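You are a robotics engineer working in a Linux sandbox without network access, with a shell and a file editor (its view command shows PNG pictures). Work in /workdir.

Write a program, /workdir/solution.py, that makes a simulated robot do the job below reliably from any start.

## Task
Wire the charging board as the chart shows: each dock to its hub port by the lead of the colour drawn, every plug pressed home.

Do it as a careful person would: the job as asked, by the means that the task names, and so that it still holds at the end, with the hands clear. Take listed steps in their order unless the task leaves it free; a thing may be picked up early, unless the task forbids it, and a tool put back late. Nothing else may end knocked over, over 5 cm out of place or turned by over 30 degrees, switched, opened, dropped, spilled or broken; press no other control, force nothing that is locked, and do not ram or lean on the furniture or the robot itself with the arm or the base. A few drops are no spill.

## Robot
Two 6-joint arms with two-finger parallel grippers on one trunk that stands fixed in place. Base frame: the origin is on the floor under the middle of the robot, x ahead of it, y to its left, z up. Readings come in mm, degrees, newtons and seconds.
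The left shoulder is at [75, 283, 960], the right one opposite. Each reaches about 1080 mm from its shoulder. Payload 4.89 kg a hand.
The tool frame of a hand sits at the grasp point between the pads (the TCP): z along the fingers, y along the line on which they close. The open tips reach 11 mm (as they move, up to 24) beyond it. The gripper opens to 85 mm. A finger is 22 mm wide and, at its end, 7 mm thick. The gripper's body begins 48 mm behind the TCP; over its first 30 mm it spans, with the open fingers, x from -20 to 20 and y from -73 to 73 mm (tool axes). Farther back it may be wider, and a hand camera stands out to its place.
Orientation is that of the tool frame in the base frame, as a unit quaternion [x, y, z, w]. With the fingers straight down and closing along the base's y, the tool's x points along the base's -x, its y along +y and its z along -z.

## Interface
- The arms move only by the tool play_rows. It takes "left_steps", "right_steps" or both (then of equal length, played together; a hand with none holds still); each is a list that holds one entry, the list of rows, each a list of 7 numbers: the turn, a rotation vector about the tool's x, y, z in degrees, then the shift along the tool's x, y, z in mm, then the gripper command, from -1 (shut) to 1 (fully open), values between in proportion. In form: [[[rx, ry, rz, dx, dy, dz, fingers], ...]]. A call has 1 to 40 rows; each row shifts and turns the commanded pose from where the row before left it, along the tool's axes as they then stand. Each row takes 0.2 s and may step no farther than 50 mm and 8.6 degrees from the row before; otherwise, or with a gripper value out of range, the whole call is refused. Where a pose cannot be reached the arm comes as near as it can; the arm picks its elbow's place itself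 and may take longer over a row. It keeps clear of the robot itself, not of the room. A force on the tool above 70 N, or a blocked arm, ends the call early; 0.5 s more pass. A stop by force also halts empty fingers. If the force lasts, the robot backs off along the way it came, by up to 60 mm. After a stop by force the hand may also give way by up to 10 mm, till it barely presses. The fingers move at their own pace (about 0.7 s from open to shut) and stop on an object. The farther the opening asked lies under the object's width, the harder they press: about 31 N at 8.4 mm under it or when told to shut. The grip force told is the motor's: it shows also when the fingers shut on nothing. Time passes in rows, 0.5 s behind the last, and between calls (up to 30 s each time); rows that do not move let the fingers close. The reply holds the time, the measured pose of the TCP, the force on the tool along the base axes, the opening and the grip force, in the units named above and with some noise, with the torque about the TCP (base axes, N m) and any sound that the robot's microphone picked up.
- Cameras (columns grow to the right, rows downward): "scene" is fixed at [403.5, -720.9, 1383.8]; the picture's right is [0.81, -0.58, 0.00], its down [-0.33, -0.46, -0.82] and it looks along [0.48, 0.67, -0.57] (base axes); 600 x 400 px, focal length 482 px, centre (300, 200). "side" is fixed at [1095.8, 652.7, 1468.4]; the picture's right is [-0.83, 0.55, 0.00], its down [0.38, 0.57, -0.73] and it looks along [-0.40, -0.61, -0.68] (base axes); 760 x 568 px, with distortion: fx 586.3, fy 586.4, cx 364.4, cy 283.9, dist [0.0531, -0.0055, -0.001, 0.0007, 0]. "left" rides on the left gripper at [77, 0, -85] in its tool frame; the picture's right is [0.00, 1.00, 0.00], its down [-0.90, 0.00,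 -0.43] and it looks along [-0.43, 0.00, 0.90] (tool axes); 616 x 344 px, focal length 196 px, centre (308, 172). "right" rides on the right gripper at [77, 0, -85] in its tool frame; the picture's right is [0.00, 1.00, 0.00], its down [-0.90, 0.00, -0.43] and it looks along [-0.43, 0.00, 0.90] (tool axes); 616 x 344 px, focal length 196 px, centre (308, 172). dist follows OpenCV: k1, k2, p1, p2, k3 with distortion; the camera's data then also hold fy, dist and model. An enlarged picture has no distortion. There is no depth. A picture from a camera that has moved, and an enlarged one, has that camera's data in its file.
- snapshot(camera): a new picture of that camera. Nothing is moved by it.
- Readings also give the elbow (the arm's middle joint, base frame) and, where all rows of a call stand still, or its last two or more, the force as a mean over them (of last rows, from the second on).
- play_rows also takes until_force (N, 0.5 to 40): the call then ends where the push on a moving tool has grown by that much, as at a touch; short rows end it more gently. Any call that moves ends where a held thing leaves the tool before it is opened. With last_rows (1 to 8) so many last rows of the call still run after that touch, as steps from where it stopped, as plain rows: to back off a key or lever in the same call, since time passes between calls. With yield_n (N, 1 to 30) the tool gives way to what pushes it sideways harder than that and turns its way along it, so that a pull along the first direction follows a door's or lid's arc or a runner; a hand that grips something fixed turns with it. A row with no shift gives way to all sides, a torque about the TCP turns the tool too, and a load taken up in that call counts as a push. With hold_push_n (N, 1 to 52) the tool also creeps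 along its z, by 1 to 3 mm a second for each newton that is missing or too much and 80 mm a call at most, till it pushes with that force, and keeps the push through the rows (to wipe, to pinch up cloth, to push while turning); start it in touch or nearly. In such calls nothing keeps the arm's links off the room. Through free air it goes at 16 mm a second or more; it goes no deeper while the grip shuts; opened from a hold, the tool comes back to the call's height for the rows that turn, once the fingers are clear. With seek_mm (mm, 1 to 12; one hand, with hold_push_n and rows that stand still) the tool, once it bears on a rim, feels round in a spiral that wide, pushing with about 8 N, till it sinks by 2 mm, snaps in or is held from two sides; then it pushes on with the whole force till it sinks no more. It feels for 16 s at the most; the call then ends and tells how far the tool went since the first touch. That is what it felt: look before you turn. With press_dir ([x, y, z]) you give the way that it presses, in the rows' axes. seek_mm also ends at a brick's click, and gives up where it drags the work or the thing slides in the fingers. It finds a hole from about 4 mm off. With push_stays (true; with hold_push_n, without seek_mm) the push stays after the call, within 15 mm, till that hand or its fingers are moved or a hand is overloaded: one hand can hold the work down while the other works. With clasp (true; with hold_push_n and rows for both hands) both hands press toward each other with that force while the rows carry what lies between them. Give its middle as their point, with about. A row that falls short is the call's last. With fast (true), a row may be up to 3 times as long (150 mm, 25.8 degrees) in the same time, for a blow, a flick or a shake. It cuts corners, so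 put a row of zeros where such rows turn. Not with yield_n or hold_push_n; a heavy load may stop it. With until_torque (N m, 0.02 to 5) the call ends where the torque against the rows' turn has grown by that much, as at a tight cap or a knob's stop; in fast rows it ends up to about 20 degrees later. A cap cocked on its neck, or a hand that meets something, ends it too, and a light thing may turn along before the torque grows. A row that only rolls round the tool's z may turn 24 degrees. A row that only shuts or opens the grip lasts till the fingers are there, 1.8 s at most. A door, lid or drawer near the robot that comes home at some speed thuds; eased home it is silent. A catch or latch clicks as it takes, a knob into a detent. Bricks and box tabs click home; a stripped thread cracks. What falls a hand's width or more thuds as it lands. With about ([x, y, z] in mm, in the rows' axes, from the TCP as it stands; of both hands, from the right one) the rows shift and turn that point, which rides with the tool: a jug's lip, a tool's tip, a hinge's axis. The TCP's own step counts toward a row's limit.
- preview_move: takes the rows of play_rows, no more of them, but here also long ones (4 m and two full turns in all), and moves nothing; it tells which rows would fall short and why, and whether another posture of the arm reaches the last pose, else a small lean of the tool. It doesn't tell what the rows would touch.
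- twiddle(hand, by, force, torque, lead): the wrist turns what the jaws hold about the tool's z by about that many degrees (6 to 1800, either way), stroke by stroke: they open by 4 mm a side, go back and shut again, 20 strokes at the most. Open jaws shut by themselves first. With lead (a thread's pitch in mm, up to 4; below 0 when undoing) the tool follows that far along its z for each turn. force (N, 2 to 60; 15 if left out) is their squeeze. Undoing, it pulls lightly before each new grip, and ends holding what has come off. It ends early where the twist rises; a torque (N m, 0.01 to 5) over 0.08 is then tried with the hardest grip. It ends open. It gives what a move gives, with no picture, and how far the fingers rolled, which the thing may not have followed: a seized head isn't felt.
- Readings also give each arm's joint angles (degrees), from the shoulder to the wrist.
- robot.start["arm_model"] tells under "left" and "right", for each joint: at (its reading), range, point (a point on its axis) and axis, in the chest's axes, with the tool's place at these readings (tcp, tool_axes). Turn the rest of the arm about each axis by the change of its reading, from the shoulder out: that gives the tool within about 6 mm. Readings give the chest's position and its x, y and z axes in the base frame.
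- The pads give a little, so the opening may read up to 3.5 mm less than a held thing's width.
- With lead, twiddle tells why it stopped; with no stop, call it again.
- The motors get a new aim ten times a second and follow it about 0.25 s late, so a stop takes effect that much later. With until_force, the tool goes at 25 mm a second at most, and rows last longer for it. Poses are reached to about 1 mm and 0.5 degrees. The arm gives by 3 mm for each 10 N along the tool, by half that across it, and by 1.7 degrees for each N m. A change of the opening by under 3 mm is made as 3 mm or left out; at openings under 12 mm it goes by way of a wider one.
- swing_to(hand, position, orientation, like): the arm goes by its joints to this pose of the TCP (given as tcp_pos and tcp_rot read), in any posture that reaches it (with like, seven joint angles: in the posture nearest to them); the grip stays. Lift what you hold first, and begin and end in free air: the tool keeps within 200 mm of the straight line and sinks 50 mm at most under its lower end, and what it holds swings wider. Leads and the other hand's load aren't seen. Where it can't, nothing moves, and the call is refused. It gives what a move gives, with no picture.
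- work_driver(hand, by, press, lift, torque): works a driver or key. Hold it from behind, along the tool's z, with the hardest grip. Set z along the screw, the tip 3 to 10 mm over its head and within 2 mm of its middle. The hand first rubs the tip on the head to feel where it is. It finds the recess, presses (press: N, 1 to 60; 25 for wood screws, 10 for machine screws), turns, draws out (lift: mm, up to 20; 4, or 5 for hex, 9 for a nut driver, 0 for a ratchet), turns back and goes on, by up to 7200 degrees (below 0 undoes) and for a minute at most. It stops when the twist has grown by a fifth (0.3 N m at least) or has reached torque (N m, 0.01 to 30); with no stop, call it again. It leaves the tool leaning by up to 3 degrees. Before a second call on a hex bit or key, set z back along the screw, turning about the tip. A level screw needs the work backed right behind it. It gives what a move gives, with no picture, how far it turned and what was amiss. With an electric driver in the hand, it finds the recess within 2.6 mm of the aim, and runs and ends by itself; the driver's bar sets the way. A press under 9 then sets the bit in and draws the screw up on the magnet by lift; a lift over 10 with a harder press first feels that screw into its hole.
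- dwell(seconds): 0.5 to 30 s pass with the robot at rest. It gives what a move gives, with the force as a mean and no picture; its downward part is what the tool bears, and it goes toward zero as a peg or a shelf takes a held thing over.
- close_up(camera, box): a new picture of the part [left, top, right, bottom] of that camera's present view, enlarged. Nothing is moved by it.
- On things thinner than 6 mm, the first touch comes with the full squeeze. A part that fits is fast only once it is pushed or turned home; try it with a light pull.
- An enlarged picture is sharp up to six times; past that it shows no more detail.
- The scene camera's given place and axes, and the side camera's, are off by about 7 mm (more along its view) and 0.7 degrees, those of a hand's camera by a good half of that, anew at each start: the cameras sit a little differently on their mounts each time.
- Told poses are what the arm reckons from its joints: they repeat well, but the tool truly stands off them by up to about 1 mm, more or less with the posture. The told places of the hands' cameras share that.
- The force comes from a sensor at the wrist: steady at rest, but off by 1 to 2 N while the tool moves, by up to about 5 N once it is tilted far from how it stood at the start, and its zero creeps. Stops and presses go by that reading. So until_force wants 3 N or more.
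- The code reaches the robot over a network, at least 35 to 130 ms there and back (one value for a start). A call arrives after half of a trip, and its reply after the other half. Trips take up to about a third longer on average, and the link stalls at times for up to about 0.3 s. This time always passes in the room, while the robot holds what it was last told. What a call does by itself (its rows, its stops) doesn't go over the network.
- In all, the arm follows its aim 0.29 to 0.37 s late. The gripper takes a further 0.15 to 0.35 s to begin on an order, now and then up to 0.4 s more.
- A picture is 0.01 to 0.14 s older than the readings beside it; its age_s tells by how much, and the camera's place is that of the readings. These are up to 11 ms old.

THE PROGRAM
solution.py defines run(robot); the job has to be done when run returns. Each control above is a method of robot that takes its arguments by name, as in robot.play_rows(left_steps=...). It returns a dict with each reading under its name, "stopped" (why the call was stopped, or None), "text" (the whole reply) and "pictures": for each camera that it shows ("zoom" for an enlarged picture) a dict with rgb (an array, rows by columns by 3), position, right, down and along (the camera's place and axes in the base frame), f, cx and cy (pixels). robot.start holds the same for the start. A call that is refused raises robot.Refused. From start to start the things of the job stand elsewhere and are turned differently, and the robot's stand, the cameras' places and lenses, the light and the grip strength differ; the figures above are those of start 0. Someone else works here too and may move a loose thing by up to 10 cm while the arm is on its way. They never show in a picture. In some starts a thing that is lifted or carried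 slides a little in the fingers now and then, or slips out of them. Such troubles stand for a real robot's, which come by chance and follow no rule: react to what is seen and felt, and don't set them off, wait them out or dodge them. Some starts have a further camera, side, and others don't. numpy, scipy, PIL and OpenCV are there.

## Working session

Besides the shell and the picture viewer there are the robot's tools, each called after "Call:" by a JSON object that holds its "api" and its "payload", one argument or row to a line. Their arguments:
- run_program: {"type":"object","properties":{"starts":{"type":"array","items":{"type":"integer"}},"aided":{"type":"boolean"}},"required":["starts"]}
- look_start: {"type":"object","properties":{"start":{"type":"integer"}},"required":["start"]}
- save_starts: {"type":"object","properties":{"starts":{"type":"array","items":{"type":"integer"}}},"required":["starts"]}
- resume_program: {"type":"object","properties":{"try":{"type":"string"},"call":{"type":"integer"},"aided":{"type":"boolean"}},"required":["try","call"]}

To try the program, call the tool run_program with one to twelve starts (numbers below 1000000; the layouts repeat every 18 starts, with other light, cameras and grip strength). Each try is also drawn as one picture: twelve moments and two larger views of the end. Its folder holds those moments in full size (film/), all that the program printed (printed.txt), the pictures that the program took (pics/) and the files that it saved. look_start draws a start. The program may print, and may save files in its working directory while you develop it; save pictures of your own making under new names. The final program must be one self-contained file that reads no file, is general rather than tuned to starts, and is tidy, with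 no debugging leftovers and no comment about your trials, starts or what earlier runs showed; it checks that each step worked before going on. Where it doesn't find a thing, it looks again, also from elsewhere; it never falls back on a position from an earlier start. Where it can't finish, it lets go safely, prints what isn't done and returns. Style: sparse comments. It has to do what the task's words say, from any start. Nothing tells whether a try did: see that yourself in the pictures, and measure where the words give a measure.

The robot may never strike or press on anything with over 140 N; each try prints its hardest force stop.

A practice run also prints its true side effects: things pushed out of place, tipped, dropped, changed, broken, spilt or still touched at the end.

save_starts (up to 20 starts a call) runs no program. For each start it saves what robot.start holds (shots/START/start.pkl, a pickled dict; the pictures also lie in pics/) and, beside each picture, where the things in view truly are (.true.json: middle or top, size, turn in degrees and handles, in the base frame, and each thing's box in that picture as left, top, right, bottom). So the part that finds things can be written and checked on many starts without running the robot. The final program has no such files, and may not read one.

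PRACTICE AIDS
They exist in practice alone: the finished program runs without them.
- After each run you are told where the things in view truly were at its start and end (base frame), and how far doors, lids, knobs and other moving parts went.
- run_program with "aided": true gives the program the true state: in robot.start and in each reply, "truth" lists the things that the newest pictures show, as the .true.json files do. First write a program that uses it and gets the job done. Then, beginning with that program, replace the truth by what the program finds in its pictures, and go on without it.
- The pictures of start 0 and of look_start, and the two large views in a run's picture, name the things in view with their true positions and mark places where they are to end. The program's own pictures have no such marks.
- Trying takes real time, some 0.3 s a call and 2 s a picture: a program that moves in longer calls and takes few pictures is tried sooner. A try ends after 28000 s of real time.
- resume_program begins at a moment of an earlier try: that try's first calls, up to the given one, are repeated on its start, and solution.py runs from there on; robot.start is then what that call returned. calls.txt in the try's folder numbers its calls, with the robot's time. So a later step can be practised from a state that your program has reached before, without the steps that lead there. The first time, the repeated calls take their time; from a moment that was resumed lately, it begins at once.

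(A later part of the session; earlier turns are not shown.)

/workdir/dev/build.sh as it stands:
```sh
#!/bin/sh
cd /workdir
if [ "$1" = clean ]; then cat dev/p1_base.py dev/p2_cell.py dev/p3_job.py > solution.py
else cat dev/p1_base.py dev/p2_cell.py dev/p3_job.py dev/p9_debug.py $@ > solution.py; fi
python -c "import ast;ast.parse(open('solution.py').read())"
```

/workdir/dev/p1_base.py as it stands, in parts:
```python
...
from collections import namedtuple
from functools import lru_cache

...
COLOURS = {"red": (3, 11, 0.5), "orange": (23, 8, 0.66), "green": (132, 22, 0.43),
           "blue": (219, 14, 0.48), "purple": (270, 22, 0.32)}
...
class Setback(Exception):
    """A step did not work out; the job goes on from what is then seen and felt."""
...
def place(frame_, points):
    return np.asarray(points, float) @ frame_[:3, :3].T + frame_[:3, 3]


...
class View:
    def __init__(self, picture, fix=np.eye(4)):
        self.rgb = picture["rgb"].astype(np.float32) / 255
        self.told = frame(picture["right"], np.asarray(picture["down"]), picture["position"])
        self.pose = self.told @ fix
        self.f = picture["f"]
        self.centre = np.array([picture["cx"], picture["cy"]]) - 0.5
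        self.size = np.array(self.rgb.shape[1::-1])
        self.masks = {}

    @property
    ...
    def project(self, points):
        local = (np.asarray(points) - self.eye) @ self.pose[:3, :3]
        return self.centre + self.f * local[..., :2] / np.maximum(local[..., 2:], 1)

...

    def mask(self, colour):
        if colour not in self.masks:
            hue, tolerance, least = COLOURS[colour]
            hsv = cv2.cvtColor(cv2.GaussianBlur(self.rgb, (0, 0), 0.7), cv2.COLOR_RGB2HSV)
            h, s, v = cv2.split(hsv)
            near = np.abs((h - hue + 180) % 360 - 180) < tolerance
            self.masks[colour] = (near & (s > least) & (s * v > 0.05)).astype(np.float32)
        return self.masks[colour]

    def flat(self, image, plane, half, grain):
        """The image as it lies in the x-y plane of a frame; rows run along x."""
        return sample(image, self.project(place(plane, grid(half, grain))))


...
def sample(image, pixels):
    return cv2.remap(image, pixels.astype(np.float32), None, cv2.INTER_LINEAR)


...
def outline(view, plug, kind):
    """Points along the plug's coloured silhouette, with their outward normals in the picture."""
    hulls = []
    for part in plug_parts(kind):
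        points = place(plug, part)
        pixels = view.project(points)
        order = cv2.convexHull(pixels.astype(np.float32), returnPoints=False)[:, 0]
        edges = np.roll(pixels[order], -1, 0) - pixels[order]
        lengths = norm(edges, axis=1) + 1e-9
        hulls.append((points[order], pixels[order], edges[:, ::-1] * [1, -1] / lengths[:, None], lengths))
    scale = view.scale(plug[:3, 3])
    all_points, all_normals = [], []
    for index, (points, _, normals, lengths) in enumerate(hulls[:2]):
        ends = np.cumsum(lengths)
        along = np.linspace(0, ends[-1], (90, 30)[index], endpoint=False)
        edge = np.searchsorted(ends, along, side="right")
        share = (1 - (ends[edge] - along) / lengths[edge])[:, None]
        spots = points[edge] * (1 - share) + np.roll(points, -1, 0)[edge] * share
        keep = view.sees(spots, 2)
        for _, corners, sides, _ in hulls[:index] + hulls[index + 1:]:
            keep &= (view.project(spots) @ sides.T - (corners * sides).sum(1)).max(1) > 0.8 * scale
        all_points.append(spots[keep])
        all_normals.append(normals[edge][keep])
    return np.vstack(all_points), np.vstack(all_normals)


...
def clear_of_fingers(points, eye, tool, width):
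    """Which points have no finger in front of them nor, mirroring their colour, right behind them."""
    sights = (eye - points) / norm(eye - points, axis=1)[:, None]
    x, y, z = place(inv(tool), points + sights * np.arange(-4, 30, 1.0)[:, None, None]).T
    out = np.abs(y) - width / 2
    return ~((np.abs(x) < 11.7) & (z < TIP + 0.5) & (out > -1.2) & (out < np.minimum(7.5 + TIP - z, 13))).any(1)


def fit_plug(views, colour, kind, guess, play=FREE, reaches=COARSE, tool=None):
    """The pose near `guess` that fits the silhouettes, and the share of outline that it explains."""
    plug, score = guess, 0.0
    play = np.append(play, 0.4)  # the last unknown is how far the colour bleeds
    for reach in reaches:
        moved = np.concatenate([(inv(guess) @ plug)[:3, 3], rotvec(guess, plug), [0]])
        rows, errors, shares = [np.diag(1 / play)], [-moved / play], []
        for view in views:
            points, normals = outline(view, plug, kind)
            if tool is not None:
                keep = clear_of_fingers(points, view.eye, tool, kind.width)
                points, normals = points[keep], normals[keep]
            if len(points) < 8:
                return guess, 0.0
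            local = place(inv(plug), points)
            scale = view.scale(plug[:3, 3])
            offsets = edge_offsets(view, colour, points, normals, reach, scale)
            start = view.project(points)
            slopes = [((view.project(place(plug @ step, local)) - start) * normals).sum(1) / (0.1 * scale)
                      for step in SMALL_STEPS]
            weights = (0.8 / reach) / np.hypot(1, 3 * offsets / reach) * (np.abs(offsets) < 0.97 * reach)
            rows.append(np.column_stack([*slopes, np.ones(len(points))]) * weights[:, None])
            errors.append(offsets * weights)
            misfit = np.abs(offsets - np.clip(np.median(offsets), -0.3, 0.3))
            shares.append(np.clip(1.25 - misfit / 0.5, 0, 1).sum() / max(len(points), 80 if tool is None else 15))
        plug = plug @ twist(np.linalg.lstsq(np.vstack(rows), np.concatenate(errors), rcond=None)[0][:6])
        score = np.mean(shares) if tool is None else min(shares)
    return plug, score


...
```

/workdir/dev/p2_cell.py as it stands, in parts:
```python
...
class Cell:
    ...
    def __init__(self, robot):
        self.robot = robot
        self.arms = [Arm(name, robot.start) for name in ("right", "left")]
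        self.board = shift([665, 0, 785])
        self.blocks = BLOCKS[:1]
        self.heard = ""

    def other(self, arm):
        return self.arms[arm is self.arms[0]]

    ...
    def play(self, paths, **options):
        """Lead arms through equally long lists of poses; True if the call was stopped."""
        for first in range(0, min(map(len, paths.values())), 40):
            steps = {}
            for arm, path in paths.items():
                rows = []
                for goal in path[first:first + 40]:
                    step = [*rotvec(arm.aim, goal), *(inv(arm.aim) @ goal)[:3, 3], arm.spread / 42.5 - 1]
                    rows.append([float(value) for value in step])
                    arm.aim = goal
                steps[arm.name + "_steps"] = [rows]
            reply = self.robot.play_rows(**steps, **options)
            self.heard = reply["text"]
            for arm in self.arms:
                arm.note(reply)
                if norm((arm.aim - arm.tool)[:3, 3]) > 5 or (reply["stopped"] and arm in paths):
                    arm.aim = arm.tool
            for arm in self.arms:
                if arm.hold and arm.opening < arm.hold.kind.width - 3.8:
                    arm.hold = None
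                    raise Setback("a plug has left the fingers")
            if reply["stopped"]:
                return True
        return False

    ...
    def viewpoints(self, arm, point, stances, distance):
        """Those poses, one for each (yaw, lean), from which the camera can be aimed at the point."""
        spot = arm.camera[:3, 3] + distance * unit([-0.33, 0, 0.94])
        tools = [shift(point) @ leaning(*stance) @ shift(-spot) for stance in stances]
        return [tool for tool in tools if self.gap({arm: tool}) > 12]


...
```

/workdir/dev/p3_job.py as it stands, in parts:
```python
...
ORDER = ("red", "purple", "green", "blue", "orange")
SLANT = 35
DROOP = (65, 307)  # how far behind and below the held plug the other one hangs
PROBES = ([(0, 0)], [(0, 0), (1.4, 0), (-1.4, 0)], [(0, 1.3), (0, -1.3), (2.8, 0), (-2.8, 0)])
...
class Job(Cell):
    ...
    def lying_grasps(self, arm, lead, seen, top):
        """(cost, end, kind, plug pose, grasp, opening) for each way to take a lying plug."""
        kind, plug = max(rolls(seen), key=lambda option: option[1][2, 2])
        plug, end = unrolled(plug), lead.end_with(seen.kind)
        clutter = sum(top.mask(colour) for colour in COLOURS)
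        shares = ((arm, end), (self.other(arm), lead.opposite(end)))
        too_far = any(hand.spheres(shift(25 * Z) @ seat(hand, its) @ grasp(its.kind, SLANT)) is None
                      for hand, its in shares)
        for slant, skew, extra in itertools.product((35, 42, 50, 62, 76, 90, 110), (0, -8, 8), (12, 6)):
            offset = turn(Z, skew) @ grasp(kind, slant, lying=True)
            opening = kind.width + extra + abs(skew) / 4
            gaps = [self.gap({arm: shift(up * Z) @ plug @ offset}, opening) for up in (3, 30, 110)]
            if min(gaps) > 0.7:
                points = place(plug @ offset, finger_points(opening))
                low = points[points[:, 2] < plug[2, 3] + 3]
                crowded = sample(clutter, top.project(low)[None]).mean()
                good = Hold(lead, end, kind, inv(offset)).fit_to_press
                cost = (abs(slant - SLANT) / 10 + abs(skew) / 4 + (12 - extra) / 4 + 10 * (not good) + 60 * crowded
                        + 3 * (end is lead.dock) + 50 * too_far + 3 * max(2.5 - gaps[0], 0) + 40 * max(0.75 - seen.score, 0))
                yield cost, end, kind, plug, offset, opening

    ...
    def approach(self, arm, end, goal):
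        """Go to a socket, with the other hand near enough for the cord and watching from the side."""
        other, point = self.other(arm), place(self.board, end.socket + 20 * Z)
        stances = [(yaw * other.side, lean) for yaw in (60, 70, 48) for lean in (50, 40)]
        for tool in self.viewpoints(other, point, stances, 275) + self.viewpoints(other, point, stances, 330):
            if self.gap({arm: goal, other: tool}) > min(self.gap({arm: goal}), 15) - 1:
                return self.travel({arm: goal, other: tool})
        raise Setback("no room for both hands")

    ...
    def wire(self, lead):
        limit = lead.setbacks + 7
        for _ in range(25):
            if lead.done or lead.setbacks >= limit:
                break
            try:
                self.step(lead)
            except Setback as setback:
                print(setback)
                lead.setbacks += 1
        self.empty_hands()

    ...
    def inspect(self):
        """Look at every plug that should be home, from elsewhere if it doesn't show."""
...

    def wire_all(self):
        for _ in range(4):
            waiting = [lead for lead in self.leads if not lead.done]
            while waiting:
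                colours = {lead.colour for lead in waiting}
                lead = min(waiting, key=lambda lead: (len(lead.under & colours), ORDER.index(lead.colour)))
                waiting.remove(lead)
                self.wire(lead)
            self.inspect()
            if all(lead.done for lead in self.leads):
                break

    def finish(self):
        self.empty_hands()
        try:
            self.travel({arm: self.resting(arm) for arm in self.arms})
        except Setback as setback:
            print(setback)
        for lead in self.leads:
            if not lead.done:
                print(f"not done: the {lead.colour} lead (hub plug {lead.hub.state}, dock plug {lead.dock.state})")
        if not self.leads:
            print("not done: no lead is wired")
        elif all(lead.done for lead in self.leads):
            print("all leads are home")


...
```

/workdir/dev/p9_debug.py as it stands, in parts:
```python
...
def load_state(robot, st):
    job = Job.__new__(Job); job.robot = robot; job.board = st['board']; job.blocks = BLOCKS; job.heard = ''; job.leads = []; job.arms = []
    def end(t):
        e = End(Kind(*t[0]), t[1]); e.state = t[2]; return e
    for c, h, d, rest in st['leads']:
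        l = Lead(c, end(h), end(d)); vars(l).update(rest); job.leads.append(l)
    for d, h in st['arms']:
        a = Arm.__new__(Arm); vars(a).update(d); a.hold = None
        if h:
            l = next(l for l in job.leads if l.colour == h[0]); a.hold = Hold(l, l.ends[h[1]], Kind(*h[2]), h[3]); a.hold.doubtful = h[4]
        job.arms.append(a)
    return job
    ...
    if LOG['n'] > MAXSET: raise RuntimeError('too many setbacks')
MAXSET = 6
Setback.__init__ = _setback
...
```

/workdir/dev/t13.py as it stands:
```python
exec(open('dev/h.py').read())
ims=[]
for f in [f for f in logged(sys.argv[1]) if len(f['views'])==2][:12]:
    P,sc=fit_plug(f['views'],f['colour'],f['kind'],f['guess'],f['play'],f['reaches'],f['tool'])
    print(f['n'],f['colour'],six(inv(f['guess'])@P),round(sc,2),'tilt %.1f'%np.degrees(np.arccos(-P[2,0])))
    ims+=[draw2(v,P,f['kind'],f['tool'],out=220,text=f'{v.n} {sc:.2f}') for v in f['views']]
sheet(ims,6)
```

View /workdir/v/m.png

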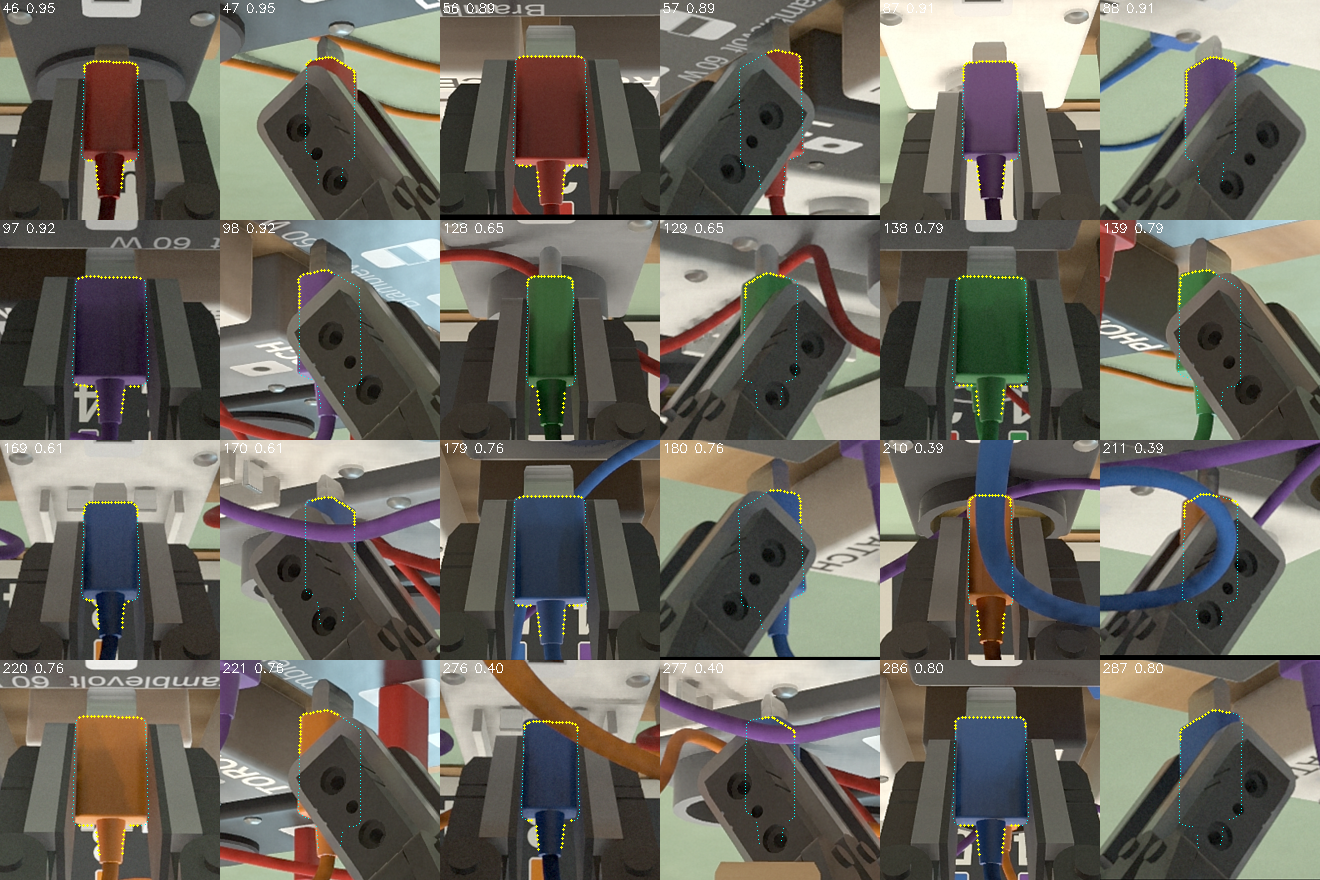

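```bash
cd /workdir && python - <<'E'
p='dev/p1_base.py'; s=open(p).read()
old=s[s.index('    def mask(self, colour):'):s.index('    def flat(self')]
new='''    @cached_property
    def masks(self):
        h, s, v = cv2.split(cv2.cvtColor(cv2.GaussianBlur(self.rgb, (0, 0), 0.7), cv2.COLOR_RGB2HSV))
        return {colour: ((np.abs((h - hue + 180) % 360 - 180) < tolerance) & (s > least) & (s * v > 0.05)
                         ).astype(np.float32) for colour, (hue, tolerance, least) in COLOURS.items()}

    @cached_property
    def clutter(self):
        return sum(self.masks.values())

'''
s=s.replace(old,new).replace("        self.masks = {}\n","").replace("from functools import lru_cache","from functools import cached_property, lru_cache")
s=s.replace('''            if tool is not None:
                keep = clear_of_fingers(points, view.eye, tool, kind.width)
                points, normals = points[keep], normals[keep]
            if len(points) < 8:
                return guess, 0.0
            local = place(inv(plug), points)
            scale = view.scale(plug[:3, 3])
''','''            scale = view.scale(plug[:3, 3])
            if len(points):
                inside = (view.project(points) - normals * scale)[None]
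                keep = (sample(view.clutter, inside) - sample(view.masks[colour], inside))[0] < 0.5
                if tool is not None:
                    keep &= clear_of_fingers(points, view.eye, tool, kind.width)
                points, normals = points[keep], normals[keep]
            if len(points) < 8:
                return guess, 0.0
            local = place(inv(plug), points)
''')
import re
s=re.sub(r'\.mask\((\w+)\)',r'.masks[\1]',s)
open(p,'w').write(s)

p='dev/p2_cell.py'; s=open(p).read()
s=s.replace('''            reply = self.robot.play_rows(**steps, **options)
            self.heard = reply["text"]
''','''            try:
                reply = self.robot.play_rows(**steps, **options)
            except self.robot.Refused as refusal:
                for arm in paths:
                    arm.aim = arm.tool
                raise Setback(f"a move was refused: {refusal}")
            self.heard = reply["text"]
            self.popped |= "heard: pop" in self.heard
''')
s=s.replace('''        self.heard = ""
''','''        self.heard = ""
        self.popped = False
''')
open(p,'w').write(s)

p='dev/p3_job.py'; s=open(p).read()
s=s.replace("        clutter = sum(top.mask(colour) for colour in COLOURS)\n","").replace("sample(clutter,","sample(top.clutter,")
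s=s.replace('''for yaw in (60, 70, 48) for lean in (50, 40)]
        for tool in self.viewpoints(other, point, stances, 275) + self.viewpoints(other, point, stances, 330):''','''for yaw in (80, 70, 55) for lean in (50, 40)]
        for tool in self.viewpoints(other, point, stances, 325 if other.hold else 285):''')
old=s[s.index('    def wire_all(self):'):s.index('    def finish(self):')]
new='''    def wire_all(self):
        for _ in range(14):
            waiting = {lead.colour: lead for lead in self.leads if not lead.done}
            if not waiting:
                return
            self.wire(min(waiting.values(), key=lambda lead: (
                lead.setbacks // PATIENCE, len(lead.under & waiting.keys()), ORDER.index(lead.colour))))
            if self.popped or all(lead.done for lead in self.leads):
                self.popped = False
                self.inspect()

'''
s=s.replace(old,new).replace("limit = lead.setbacks + 7","limit = lead.setbacks + PATIENCE").replace("SLANT = 35\n","PATIENCE = 6  # setbacks with one lead before the others get their turn\nSLANT = 35\n",1)
open(p,'w').write(s)
p='dev/p9_debug.py'; s=open(p).read()
s=s.replace("job.heard = '';","job.heard = ''; job.popped = False;").replace("MAXSET = 6","MAXSET = 10")
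open(p,'w').write(s)
E
python dev/t13.py 15 | tr '\n' ';'; dev/build.sh
cat > dev/sum.sh <<'E'
#!/bin/sh
# brief of runs
for r in "$@"; do for d in /workdir/runs/$(printf %03d $r)_*; do echo "#### $d"; grep -a "setback\|heard: [^s]\|STOP\|Traceback\|Error\|not done\|all leads\|END\|== \(let_hang\|unplug\|press_again\|lay_down\)\|reach" $d/printed.txt | cut -c1-170; echo "pushes: 11:$(grep -ac 'push 11' $d/printed.txt) 22:$(grep -ac 'push 22' $d/printed.txt) 28:$(grep -ac 'push 28' $d/printed.txt) 34:$(grep -ac 'push 34' $d/printed.txt)"; done; done
E
chmod +x dev/sum.sh
```

```text
47 red [-0.24 -0.27  1.32  0.01 -0.56 -0.15] 0.95 tilt 0.6;57 red [-0.29  0.14  0.16 -0.01 -1.52 -0.02] 0.89 tilt 1.5;88 purple [ 0.53 -0.24  0.5  -0.01 -1.04  0.02] 0.91 tilt 0.7;98 purple [ 1.22 -0.23 -0.76  0.    0.98  0.15] 0.92 tilt 1.1;129 green [ 0.33 -0.16 -0.35 -0.01  1.35  0.09] 0.65 tilt 1.6;139 green [-0.03 -0.02  1.48 -0.   -0.2  -0.02] 0.79 tilt 0.6;170 blue [-0.04 -0.53 -0.11  0.    0.82  0.34] 0.63 tilt 1.0;180 blue [-0.68 -0.08  0.46 -0.02 -2.33  0.16] 0.76 tilt 2.1;211 orange [ 0.28 -0.37 -0.15 -0.    0.39  0.19] 0.37 tilt 0.9;221 orange [ 1.46 -0.25  1.04  0.   -0.84  0.13] 0.76 tilt 0.8;277 blue [ 0.  0.  0.  0.  0. -0.] 0.0 tilt 0.2;287 blue [ 0.15  0.09 -0.01  0.    0.51 -0.17] 0.8 tilt 0.6;
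```

Call:
{"api": "run_program", "payload": {
  "starts": [1,2,3,4],
  "aided": true
}}

```text
start 1: the program ran to its end; ended at 421 s after 252 calls; force stops 0; side effects: none; picture: runs/017_start1/film.png
truly, at the start (base frame, mm): red lead middle [560.0, -244.0, 742.0]; red plug middle [540.0, -149.0, 744.0], turned -1.0 degrees; red plug middle [582.0, -150.0, 744.0], turned -1.0 degrees; green lead middle [533.0, 316.0, 743.0]; green plug middle [568.0, 225.0, 744.0], turned -144.0 degrees; green plug middle [602.0, 250.0, 745.0], turned -144.0 degrees; blue lead middle [795.0, -277.0, 742.0]; blue plug middle [810.0, -181.0, 744.0], turned -22.0 degrees; blue plug middle [849.0, -197.0, 744.0], turned -22.0 degrees; orange lead middle [828.0, 443.0, 742.0]; orange plug middle [804.0, 348.0, 744.0], turned 178.0 degrees; orange plug middle [846.0, 347.0, 745.0], turned 178.0 degrees; purple lead middle [578.0, 400.0, 742.0]; purple plug middle [555.0, 305.0, 744.0], turned 179.0 degrees; purple plug middle [597.0, 305.0, 744.0], turned 179.0 degrees
truly, at the end (base frame, mm): red lead middle [748.0, 158.0, 828.0]; red plug middle [664.0, 132.0, 796.0], turned 90.0 degrees; red plug middle [765.0, 250.0, 796.0], turned -90.0 degrees; green lead middle [726.0, 193.0, 884.0]; green plug middle [664.0, 174.0, 796.0], turned 90.0 degrees; green plug middle [765.0, 169.0, 796.0], turned -90.0 degrees; blue lead middle [746.0, 7.0, 843.0]; blue plug middle [664.0, 6.0, 796.0], turned 90.0 degrees; blue plug middle [765.0, 90.0, 796.0], turned -91.0 degrees; orange lead middle [740.0, 80.0, 870.0]; orange plug middle [664.0, 90.0, 796.0], turned 91.0 degrees; orange plug middle [765.0, 10.0, 796.0], turned -89.0 degrees; purple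 lead middle [736.0, 10.0, 828.0]; purple plug middle [664.0, 48.0, 796.0], turned -90.0 degrees; purple plug middle [765.0, -70.0, 796.0], turned 91.0 degrees
0.   0.] off [ 1.97 -0.21  0.  ] score 0.35
[224 380s]   fit 2 orange 11 moved [ 0.4   0.09  1.24 -0.   -1.34 -0.21] score 0.74 [760.    10.8  819.49] tilt 1.6 [(17.0, [737.0, 175.0, 912.0], 11.0, 15), (11.0, [761.0, 11.0, 819.0], -89.0, 0)]
[224 380s]    right open 10.7 23.4 grip [ 4.52  0.1  20.33] slant 36.1 front 6.8 fit True
[227 383s]   push 11 True nudge [ 0.03 -0.13 -0.  ] tool [755.4  10.1 824.9] err [0. 0. 0.] F [-0.6, -1.5, 0.6] tip [-0.42 -0.56  0.08]
[228 386s]    ~ heard: snap
[228 386s]   push 22 True nudge 0 tool [755.6  10.1 815. ] err [0.2 0.  0. ] F [2.1, -0.2, 0.7] tip [ 0.21 -0.39 -9.73]
[230 389s] == plug_in left orange
[233 394s]   socket [0. 0. 0.] off [ 0.77 -0.23  0.  ] score 0.94
[234 394s]   socket [0. 0. 0.] off [0.17 0.93 0.  ] score 0.59
[234 394s]   fit 2 orange 17 moved [-0.44  0.61  0.48 -0.01 -0.38 -0.35] score 0.59 [664.2   87.66 820.3 ] tilt 0.4 [(17.0, [664.0, 88.0, 820.0], 91.0, 0), (11.0, [765.0, 10.0, 796.0], -89.0, 0)]
[234 394s]    left open 16.6 24.0 grip [-4.94 -0.45 24.55] slant 35.3 front 8.8 fit True
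[237 398s]   push 11 True nudge [ 0.16 -0.34 -0.  ] tool [645.9  89.7 818. ] err [ 0.38 -0.66  0.  ] F [-0.7, 1.2, -0.1] tip [-0.01  0.15 -4.21]
[238 400s]    ~ heard: snap
[238 400s]   push 22 True nudge 0 tool [646.1  89.3 812.8] err [ 0.58 -1.06  0.  ] F [0.1, 1.5, 2.4] tip [ 0.51 -0.07 -9.26]
[240 403s] == inspect
[242 406s]   fit 1 red 17 moved [-0.41 -0.02  0.   -0.08 -0.17  0.55] score 0.88
[242 406s]   fit 1 orange 17 moved [-0.52  0.15  0.    0.1  -0.31  0.12] score 0.78
[242 406s]   fit 1 green 17 moved [-0.06  0.45 -0.01  0.06 -0.15  0.14] score 0.87
[242 406s]   fit 1 purple 17 moved [-0.58 -0.32 -0.01 -0.03 -0.36  0.06] score 0.92
[244 408s]   fit 1 red 13 moved [-0.71  0.2  -0.   -0.07 -0.3  -0.4 ] score 0.83
[244 408s]   fit 1 green 11 moved [-1.07  0.7   0.01  0.52 -0.1  -0.67] score 0.32
[246 412s]   fit 1 orange 11 moved [-0.23 -0.22 -0.    0.06 -0.1   0.05] score 0.80
[246 412s]   fit 1 blue 13 moved [ 0.06  0.14 -0.01 -0.02  0.01  0.12] score 0.76
[246 412s]   fit 1 purple 13 moved [ 0.58  0.   -0.   -0.02 -0.12  0.07] score 0.78
[248 414s]   fit 1 blue 17 moved [ 0.61 -0.14  0.   -0.3  -0.37  0.09] score 0.96
[250 418s]   fit 1 green 11 moved [-0.39  0.46 -0.02 -0.37 -0.49 -0.94] score 0.83
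[250 418s] inspected [('red', 'home', 'home'), ('orange', 'home', 'home'), ('green', 'home', 'home'), ('blue', 'home', 'home'), ('purple', 'home', 'home')]
all leads are home
[252 421s] END pics 86 cpu 31

start 2: the program ran to its end; ended at 648 s after 385 calls; force stops 0; side effects: none; picture: runs/017_start2/film.png
truly, at the start (base frame, mm): red lead middle [628.0, -293.0, 742.0]; red plug middle [625.0, -196.0, 744.0], turned -11.0 degrees; red plug middle [666.0, -204.0, 744.0], turned -11.0 degrees; green lead middle [643.0, 378.0, 742.0]; green plug middle [590.0, 296.0, 744.0], turned 159.0 degrees; green plug middle [629.0, 281.0, 745.0], turned 159.0 degrees; blue lead middle [911.0, -311.0, 742.0]; blue plug middle [891.0, -216.0, 744.0], turned -1.0 degrees; blue plug middle [933.0, -217.0, 744.0], turned -1.0 degrees; orange lead middle [864.0, 371.0, 742.0]; orange plug middle [851.0, 274.0, 744.0], turned -175.0 degrees; orange plug middle [893.0, 277.0, 745.0], turned -175.0 degrees; purple lead middle [730.0, 372.0, 742.0]; purple plug middle [674.0, 292.0, 744.0], turned 158.0 degrees; purple plug middle [713.0, 277.0, 744.0], turned 157.0 degrees
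truly, at the end (base frame, mm): red lead middle [798.0, 108.0, 826.0]; red plug middle [714.0, 82.0, 796.0], turned 90.0 degrees; red plug middle [815.0, 200.0, 796.0], turned -90.0 degrees; green lead middle [760.0, 152.0, 813.0]; green plug middle [715.0, 124.0, 796.0], turned -89.0 degrees; green plug middle [814.0, 120.0, 796.0], turned -180.0 degrees; blue lead middle [796.0, -42.0, 832.0]; blue plug middle [714.0, -44.0, 796.0], turned 90.0 degrees; blue plug middle [815.0, 40.0, 796.0], turned -90.0 degrees; orange lead middle [794.0, 40.0, 846.0]; orange plug middle [714.0, 40.0, 796.0], turned 91.0 degrees; orange plug middle [815.0, -40.0, 796.0], turned -88.0 degrees; purple lead middle [794.0, -28.0, 822.0]; purple plug middle [714.0, -2.0, 796.0], turned 90.0 degrees; purple plug middle [815.0, -120.0, 796.0], turned -90.0 degrees
101.  80.   0.] off [1.15 0.23 0.  ] score 0.97
[359 610s]   socket [101.  80.   0.] off [-0.4  1.5  0. ] score 0.97
[359 610s]   fit 2 green 11 moved [-0.43 -0.1  -0.62 -0.    4.98  0.08] score 0.52 [816.23 121.32 819.57] tilt 5.0 [(17.0, [783.0, -55.0, 907.0], -9.0, 4), (11.0, [815.0, 122.0, 819.0], -180.0, 10)]
[359 610s]    left open 10.1 32.5 grip [-2.91  0.02 23.32] slant 36.8 front 8.9 fit True
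[362 614s]   push 11 True nudge [-0.04 -0.3   0.  ] tool [798.5 119.4 821. ] err [0.15 1.98 0.  ] F [-1.0, 1.7, 0.1] tip [-0.14  0.19 -1.6 ]
[363 616s]    ~ heard: snap
[363 616s]   push 22 True nudge 0 tool [798.9 119.5 813.5] err [0.55 2.08 0.  ] F [2.0, -0.7, -0.3] tip [ 0.36  0.38 -9.06]
[365 619s] == plug_in right green
[368 625s]   socket [ 0. 84.  0.] off [ 0.4  -0.13  0.  ] score 0.91
[369 625s]   socket [ 0. 84.  0.] off [-0.04  1.4   0.  ] score 0.90
[369 625s]   fit 2 green 17 moved [ 0.88 -0.59  0.12  0.    1.72  0.26] score 0.55 [714.5  128.32 816.74] tilt 2.5 [(17.0, [715.0, 127.0, 816.0], -89.0, 1), (11.0, [814.0, 120.0, 796.0], -180.0, 3)]
[369 625s]    right open 17.2 33.1 grip [ 6.69  0.67 17.71] slant 42.6 front 7.5 fit True
[372 628s]   push 11 True nudge [-0.27  0.01  0.  ] tool [707.2 124.1 818.5] err [0. 0. 0.] F [0.1, 2.0, 1.2] tip [ 0.54 -0.25 -4.16]
[373 630s]    ~ heard: snap
[373 630s]   push 22 True nudge 0 tool [707.  124.4 813.9] err [-0.2  0.3  0. ] F [-0.3, 1.9, 2.1] tip [ 0.58 -0.03 -8.71]
[375 633s] == inspect
[377 637s]   fit 1 red 17 moved [ 0.09 -0.06  0.   -0.03 -0.3   0.32] score 0.89
[377 637s]   fit 1 orange 17 moved [-0.11  0.33  0.    0.21 -0.31 -0.02] score 0.80
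[377 637s]   fit 1 green 17 moved [-0.14  0.16 -0.   -0.46 -0.44 -0.56] score 0.84
[377 637s]   fit 1 purple 17 moved [ 0.02  0.31  0.01  0.08 -0.15  0.18] score 0.88
[379 640s]   fit 1 red 13 moved [-0.02 -0.17  0.   -0.09 -0.26 -0.2 ] score 0.85
[379 640s]   fit 1 green 11 moved [ 0.44 -0.47 -0.01  0.6   0.05 -1.04] score 0.63
[381 643s]   fit 1 orange 11 moved [-0.64 -0.33 -0.    0.09 -0.01  0.26] score 0.81
[381 643s]   fit 1 blue 13 moved [-0.13  0.21 -0.01 -0.03  0.09  0.13] score 0.65
[381 643s]   fit 1 purple 13 moved [ 0.15 -0.24 -0.01  0.02 -0.22  0.42] score 0.61
[383 645s]   fit 1 blue 17 moved [-0.51  0.03  0.    0.29 -0.3   0.08] score 0.92
[383 645s] inspected [('red', 'home', 'home'), ('orange', 'home', 'home'), ('green', 'home', 'home'), ('blue', 'home', 'home'), ('purple', 'home', 'home')]
all leads are home
[385 648s] END pics 137 cpu 38

start 3: the program ran to its end; ended at 564 s after 320 calls; force stops 2, the hardest at 86 N; side effects: cb green lead b is still touched; cb green lead is still touched; picture: runs/017_start3/film.png
truly, at the start (base frame, mm): red lead middle [601.0, -283.0, 742.0]; red plug middle [602.0, -186.0, 744.0], turned -13.0 degrees; red plug middle [643.0, -196.0, 744.0], turned -13.0 degrees; green lead middle [596.0, 408.0, 742.0]; green plug middle [635.0, 318.0, 744.0], turned -144.0 degrees; green plug middle [669.0, 342.0, 745.0], turned -144.0 degrees; blue lead middle [690.0, -281.0, 742.0]; blue plug middle [728.0, -191.0, 744.0], turned -36.0 degrees; blue plug middle [762.0, -216.0, 744.0], turned -36.0 degrees; orange lead middle [988.0, 393.0, 742.0]; orange plug middle [917.0, 326.0, 744.0], turned 145.0 degrees; orange plug middle [951.0, 302.0, 745.0], turned 145.0 degrees; purple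 lead middle [775.0, 376.0, 742.0]; purple plug middle [800.0, 281.0, 744.0], turned -153.0 degrees; purple plug middle [837.0, 301.0, 744.0], turned -153.0 degrees
truly, at the end (base frame, mm): red lead middle [798.0, 107.0, 829.0]; red plug middle [714.0, 82.0, 796.0], turned 90.0 degrees; red plug middle [815.0, 200.0, 796.0], turned -90.0 degrees; green lead middle [674.0, -68.0, 764.0]; green plug middle [792.0, -82.0, 787.0], turned -82.0 degrees; green plug middle [636.0, -12.0, 753.0], turned -109.0 degrees; blue lead middle [797.0, -42.0, 831.0]; blue plug middle [714.0, -44.0, 796.0], turned 90.0 degrees; blue plug middle [815.0, 40.0, 796.0], turned -90.0 degrees; orange lead middle [745.0, -16.0, 833.0]; orange plug middle [714.0, 40.0, 796.0], turned 90.0 degrees; orange plug middle [815.0, -40.0, 796.0], turned -90.0 degrees; purple lead middle [794.0, -28.0, 821.0]; purple plug middle [714.0, -2.0, 796.0], turned 90.0 degrees; purple plug middle [815.0, -120.0, 796.0], turned -90.0 degrees
fit 1 purple 13 moved [ 0.3  -0.16 -0.01  0.05 -0.14  0.12] score 0.74
[308 541s]   fit 1 blue 17 moved [-0.09 -0.41 -0.    0.38 -0.23  0.21] score 0.85
[308 541s] inspected [('red', 'home', 'home'), ('orange', 'home', 'home'), ('green', 'loose', 'loose'), ('blue', 'home', 'home'), ('purple', 'home', 'home')]
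[308 541s] == pick_up  green
[313 549s] find_plugs [(11, array([633.07,  -8.98, 746.36]), 70, array([ 0.03, -0.06]), 0.7)] [(17.0, [791.0, -82.0, 786.0], -86.0, 88), (11.0, [633.0, -10.0, 745.0], -109.0, 90)]
[315 557s]   fit 1 green 11 moved [-0.09 -0.57 -0.   -0.   -0.   -0.03] score 0.78
[317 560s]   push 4 True nudge [-0.1  -1.08 -0.  ] tool [616.5  -4.3 765.6] err [-0.01  0.56  0.  ] F [0.6, 1.4, 3.2] 
[319 561s]   fit 1 green 11 moved [-0.02  0.    0.   -0.    0.   -0.  ] score 0.21
[319 561s]    right open 11.2 33.5 grip [-5.05 -0.   23.88] slant 34.8 front 9.3 fit False
[319 561s] == take_hanging right green
[319 561s] !! setback no free way for the arms
no free way for the arms
[319 561s] == take_hanging right green
[319 561s] !! setback no free way for the arms
Traceback (most recent call last):
  File "solution.py", line 1368, in run
    _run(SPY)
    ~~~~^^^^^
  File "solution.py", line 1254, in run
    job.wire_all()
    ~~~~~~~~~~~~^^
  File "solution.py", line 1228, in wire_all
    self.wire(min(waiting.values(), key=lambda lead: (
    ~~~~~~~~~^^^^^^^^^^^^^^^^^^^^^^^^^^^^^^^^^^^^^^^^^
  File "solution.py", line 1184, in wire
    self.step(lead)
    ~~~~~~~~~^^^^^^
  File "solution.py", line 1292, in w
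    r = f(*a, **k)
  File "solution.py", line 1174, in step
    self.take_hanging(holders[0])
    ~~~~~~~~~~~~~~~~~^^^^^^^^^^^^
  File "solution.py", line 1292, in w
    r = f(*a, **k)
  File "solution.py", line 1013, in take_hanging
    self.travel({holder: top, taker: first}, {holder: 360, taker: CRUISE})
    ~~~~~~~~~~~^^^^^^^^^^^^^^^^^^^^^^^^^^^^^^^^^^^^^^^^^^^^^^^^^^^^^^^^^^^
  File "solution.py", line 626, in travel
    raise Setback("no free way for the arms")
          ~~~~~~~^^^^^^^^^^^^^^^^^^^^^^^^^^^^
  File "solution.py", line 1357, in _setback
    if LOG['n'] > MAXSET: raise RuntimeError('too many setbacks')
                          ^^^^^^^^^^^^^^^^^^^^^^^^^^^^^^^^^^^^^^^
RuntimeError: too many setbacks
[320 561s] END pics 113 cpu 40

start 4: the program ran to its end; ended at 406 s after 239 calls; force stops 0; side effects: none; picture: runs/017_start4/film.png
truly, at the start (base frame, mm): red lead middle [587.0, -376.0, 742.0]; red plug middle [549.0, -287.0, 744.0], turned 10.0 degrees; red plug middle [590.0, -279.0, 744.0], turned 10.0 degrees; green lead middle [547.0, 373.0, 742.0]; green plug middle [573.0, 278.0, 744.0], turned -153.0 degrees; green plug middle [610.0, 297.0, 745.0], turned -153.0 degrees; blue lead middle [752.0, -374.0, 742.0]; blue plug middle [706.0, -288.0, 744.0], turned 15.0 degrees; blue plug middle [747.0, -277.0, 744.0], turned 15.0 degrees; orange lead middle [912.0, 315.0, 742.0]; orange plug middle [910.0, 217.0, 744.0], turned -169.0 degrees; orange plug middle [952.0, 225.0, 745.0], turned -169.0 degrees; purple lead middle [778.0, 326.0, 742.0]; purple plug middle [764.0, 230.0, 744.0], turned -176.0 degrees; purple plug middle [806.0, 233.0, 744.0], turned -176.0 degrees
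truly, at the end (base frame, mm): red lead middle [748.0, 58.0, 830.0]; red plug middle [664.0, 32.0, 796.0], turned 90.0 degrees; red plug middle [765.0, 150.0, 796.0], turned -89.0 degrees; green lead middle [725.0, 103.0, 879.0]; green plug middle [664.0, 74.0, 796.0], turned 91.0 degrees; green plug middle [765.0, 70.0, 796.0], turned -90.0 degrees; blue lead middle [746.0, -91.0, 832.0]; blue plug middle [664.0, -94.0, 796.0], turned 90.0 degrees; blue plug middle [765.0, -10.0, 796.0], turned -90.0 degrees; orange lead middle [741.0, -16.0, 863.0]; orange plug middle [664.0, -10.0, 796.0], turned 90.0 degrees; orange plug middle [765.0, -90.0, 796.0], turned -91.0 degrees; purple lead middle [744.0, -78.0, 821.0]; purple plug middle [664.0, -52.0, 796.0], turned 91.0 degrees; purple plug middle [765.0, -170.0, 796.0], turned -90.0 degrees
24 -0.75  0.  ] score 0.98
[211 364s]   fit 2 orange 10 moved [ 0.01 -0.61  0.48  0.01 -1.74  0.04] score 0.40 [766.26 -89.66 820.49] tilt 1.3 [(17.0, [736.0, 74.0, 911.0], 11.0, 10), (11.0, [765.0, -91.0, 820.0], -91.0, 1)]
[211 364s]    right open 11.2 27.5 grip [ 3.83  0.39 19.09] slant 36.4 front 8.2 fit True
[214 368s]   push 11 True nudge [-0.28  0.17 -0.  ] tool [757.2 -89.6 822.2] err [-0.39 -1.19  0.  ] F [-2.7, 1.3, 1.6] tip [-0.64  0.02 -0.99]
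[215 370s]    ~ heard: snap
[215 370s]   push 22 True nudge 0 tool [757.1 -89.4 813.6] err [-0.49 -0.99  0.  ] F [0.1, -0.3, 3.4] tip [-0.18  0.23 -9.46]
[217 373s] == plug_in left orange
[220 378s]   socket [0. 0. 0.] off [0.87 0.3  0.  ] score 0.95
[221 378s]   socket [0. 0. 0.] off [-0.32 -0.7   0.  ] score 0.55
[221 378s]   fit 2 orange 17 moved [ 1.69 -0.08  1.12  0.01 -3.39  0.07] score 0.78 [663.52 -10.04 816.97] tilt 3.6 [(17.0, [664.0, -10.0, 818.0], 90.0, 4), (11.0, [765.0, -90.0, 796.0], -91.0, 0)]
[221 378s]    left open 16.8 27.9 grip [-3.52  0.17 25.27] slant 38.7 front 8.1 fit True
[224 382s]   push 11 True nudge [-0.46 -0.19  0.  ] tool [644.4 -10.6 817.2] err [ 1.53 -0.73  0.  ] F [2.4, -0.4, -0.3] tip [-0.42 -0.03 -4.88]
[225 385s]    ~ heard: snap
[225 385s]   push 22 True nudge 0 tool [644.7 -11.  812.4] err [ 1.83 -1.13  0.  ] F [3.7, -0.2, 0.1] tip [ 0.2  -0.4  -9.53]
[227 387s] == inspect
[229 391s]   fit 1 red 17 moved [-0.69 -0.41  0.01 -0.31 -0.28  0.04] score 0.85
[229 391s]   fit 1 orange 17 moved [-0.92 -0.12 -0.    0.26 -0.05 -0.28] score 0.85
[229 391s]   fit 1 green 17 moved [-0.66  0.17 -0.01 -0.34 -0.3  -0.06] score 0.81
[229 391s]   fit 1 purple 17 moved [-0.94 -0.28 -0.01 -0.15 -0.41  0.04] score 0.86
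[231 393s]   fit 1 red 13 moved [-0.38 -0.28  0.01 -0.1  -0.17 -0.33] score 0.85
[231 393s]   fit 1 green 11 moved [-0.77 -0.19 -0.    0.19 -0.17  0.31] score 0.31
[233 396s]   fit 1 orange 11 moved [-0.72 -0.09 -0.    0.07  0.11 -0.29] score 0.68
[233 396s]   fit 1 blue 13 moved [ 0.11  0.22 -0.01 -0.    0.19  0.27] score 0.72
[233 396s]   fit 1 purple 13 moved [-0.26 -0.2  -0.01 -0.04 -0.01 -0.01] score 0.67
[235 398s]   fit 1 blue 17 moved [-0.13 -0.61  0.    0.53 -0.32  0.22] score 0.95
[237 402s]   fit 1 green 11 moved [ 0.03 -0.79  0.03 -0.4   0.37  1.09] score 0.90
[237 402s] inspected [('red', 'home', 'home'), ('orange', 'home', 'home'), ('green', 'home', 'home'), ('blue', 'home', 'home'), ('purple', 'home', 'home')]
all leads are home
[239 406s] END pics 82 cpu 29
```

```bash
cd /workdir; dev/sum.sh 17
```

```text
#### /workdir/runs/017_start1
[207 352s] == let_hang right orange
all leads are home
[252 421s] END pics 86 cpu 31
pushes: 11:10 22:10 28:0 34:0
#### /workdir/runs/017_start2
[43 83s] == let_hang left red
[200 345s]    ~ heard: pop
[256 432s] == press_again  green
[258 436s] !! setback the green plug is not in its socket
[258 436s] == press_again  green
[268 449s] == unplug  green
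[274 455s]    ~ heard: pop
[280 468s] !! setback the loose green plug is not in sight
[287 481s] !! setback the green plug is not where it was
[292 491s] !! setback the loose green plug is not in sight
[297 502s] !! setback the loose green plug is not in sight
[302 511s] !! setback the loose green plug is not in sight
[302 511s] == lay_down left green
[324 550s] !! setback the green plug is not where it was
[334 567s] !! setback the fingers have met something
all leads are home
[385 648s] END pics 137 cpu 38
pushes: 11:12 22:13 28:1 34:0
#### /workdir/runs/017_start3
[171 310s] !! setback the blue plug needs a new grip
[171 310s] == let_hang left blue
[225 402s] == let_hang left orange
[272 479s] == press_again  green
[274 483s] !! setback the green plug is not in its socket
[274 483s] == unplug  green
[280 490s]    ~ heard: pop
[282 497s]    ~ heard: pop
[286 503s] !! setback the loose green plug is not in sight
[296 520s] == let_hang left green
[297 523s]    STOP stopped in row 14 (left hand): the force on the tool passed its limit at 86 N (the readings are from after the stop); the commanded pose is now the mea
[297 523s] !! setback the arm was stopped
[297 523s] == let_hang left green
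[298 525s]    STOP stopped in row 6 (left hand): the force on the tool passed its limit at 86 N (the readings are from after the stop); the commanded pose is now the meas
[298 525s] !! setback the arm was stopped
[298 525s] == let_hang left green
[298 525s] !! setback no free way for the arms
[298 525s] == let_hang left green
[298 525s] !! setback no free way for the arms
[298 525s] == let_hang right green
[298 525s] !! setback no free way for the arms
[299 528s]    ~ right hand out of reach, approached as far as the arm can: row 1 (row 1: the arm can't take that pose from this posture; short by 0.0 mm and 3.0 degrees)
[299 528s] == lay_down left green
[299 528s] !! setback no free way for the arms
[301 533s]    ~ heard: thud, thud
[319 561s] !! setback no free way for the arms
[319 561s] !! setback no free way for the arms
Traceback (most recent call last):
  File "solution.py", line 1357, in _setback
    if LOG['n'] > MAXSET: raise RuntimeError('too many setbacks')
RuntimeError: too many setbacks
[320 561s] END pics 113 cpu 40
pushes: 11:10 22:10 28:0 34:0
#### /workdir/runs/017_start4
all leads are home
[239 406s] END pics 82 cpu 29
pushes: 11:10 22:10 28:0 34:0
```

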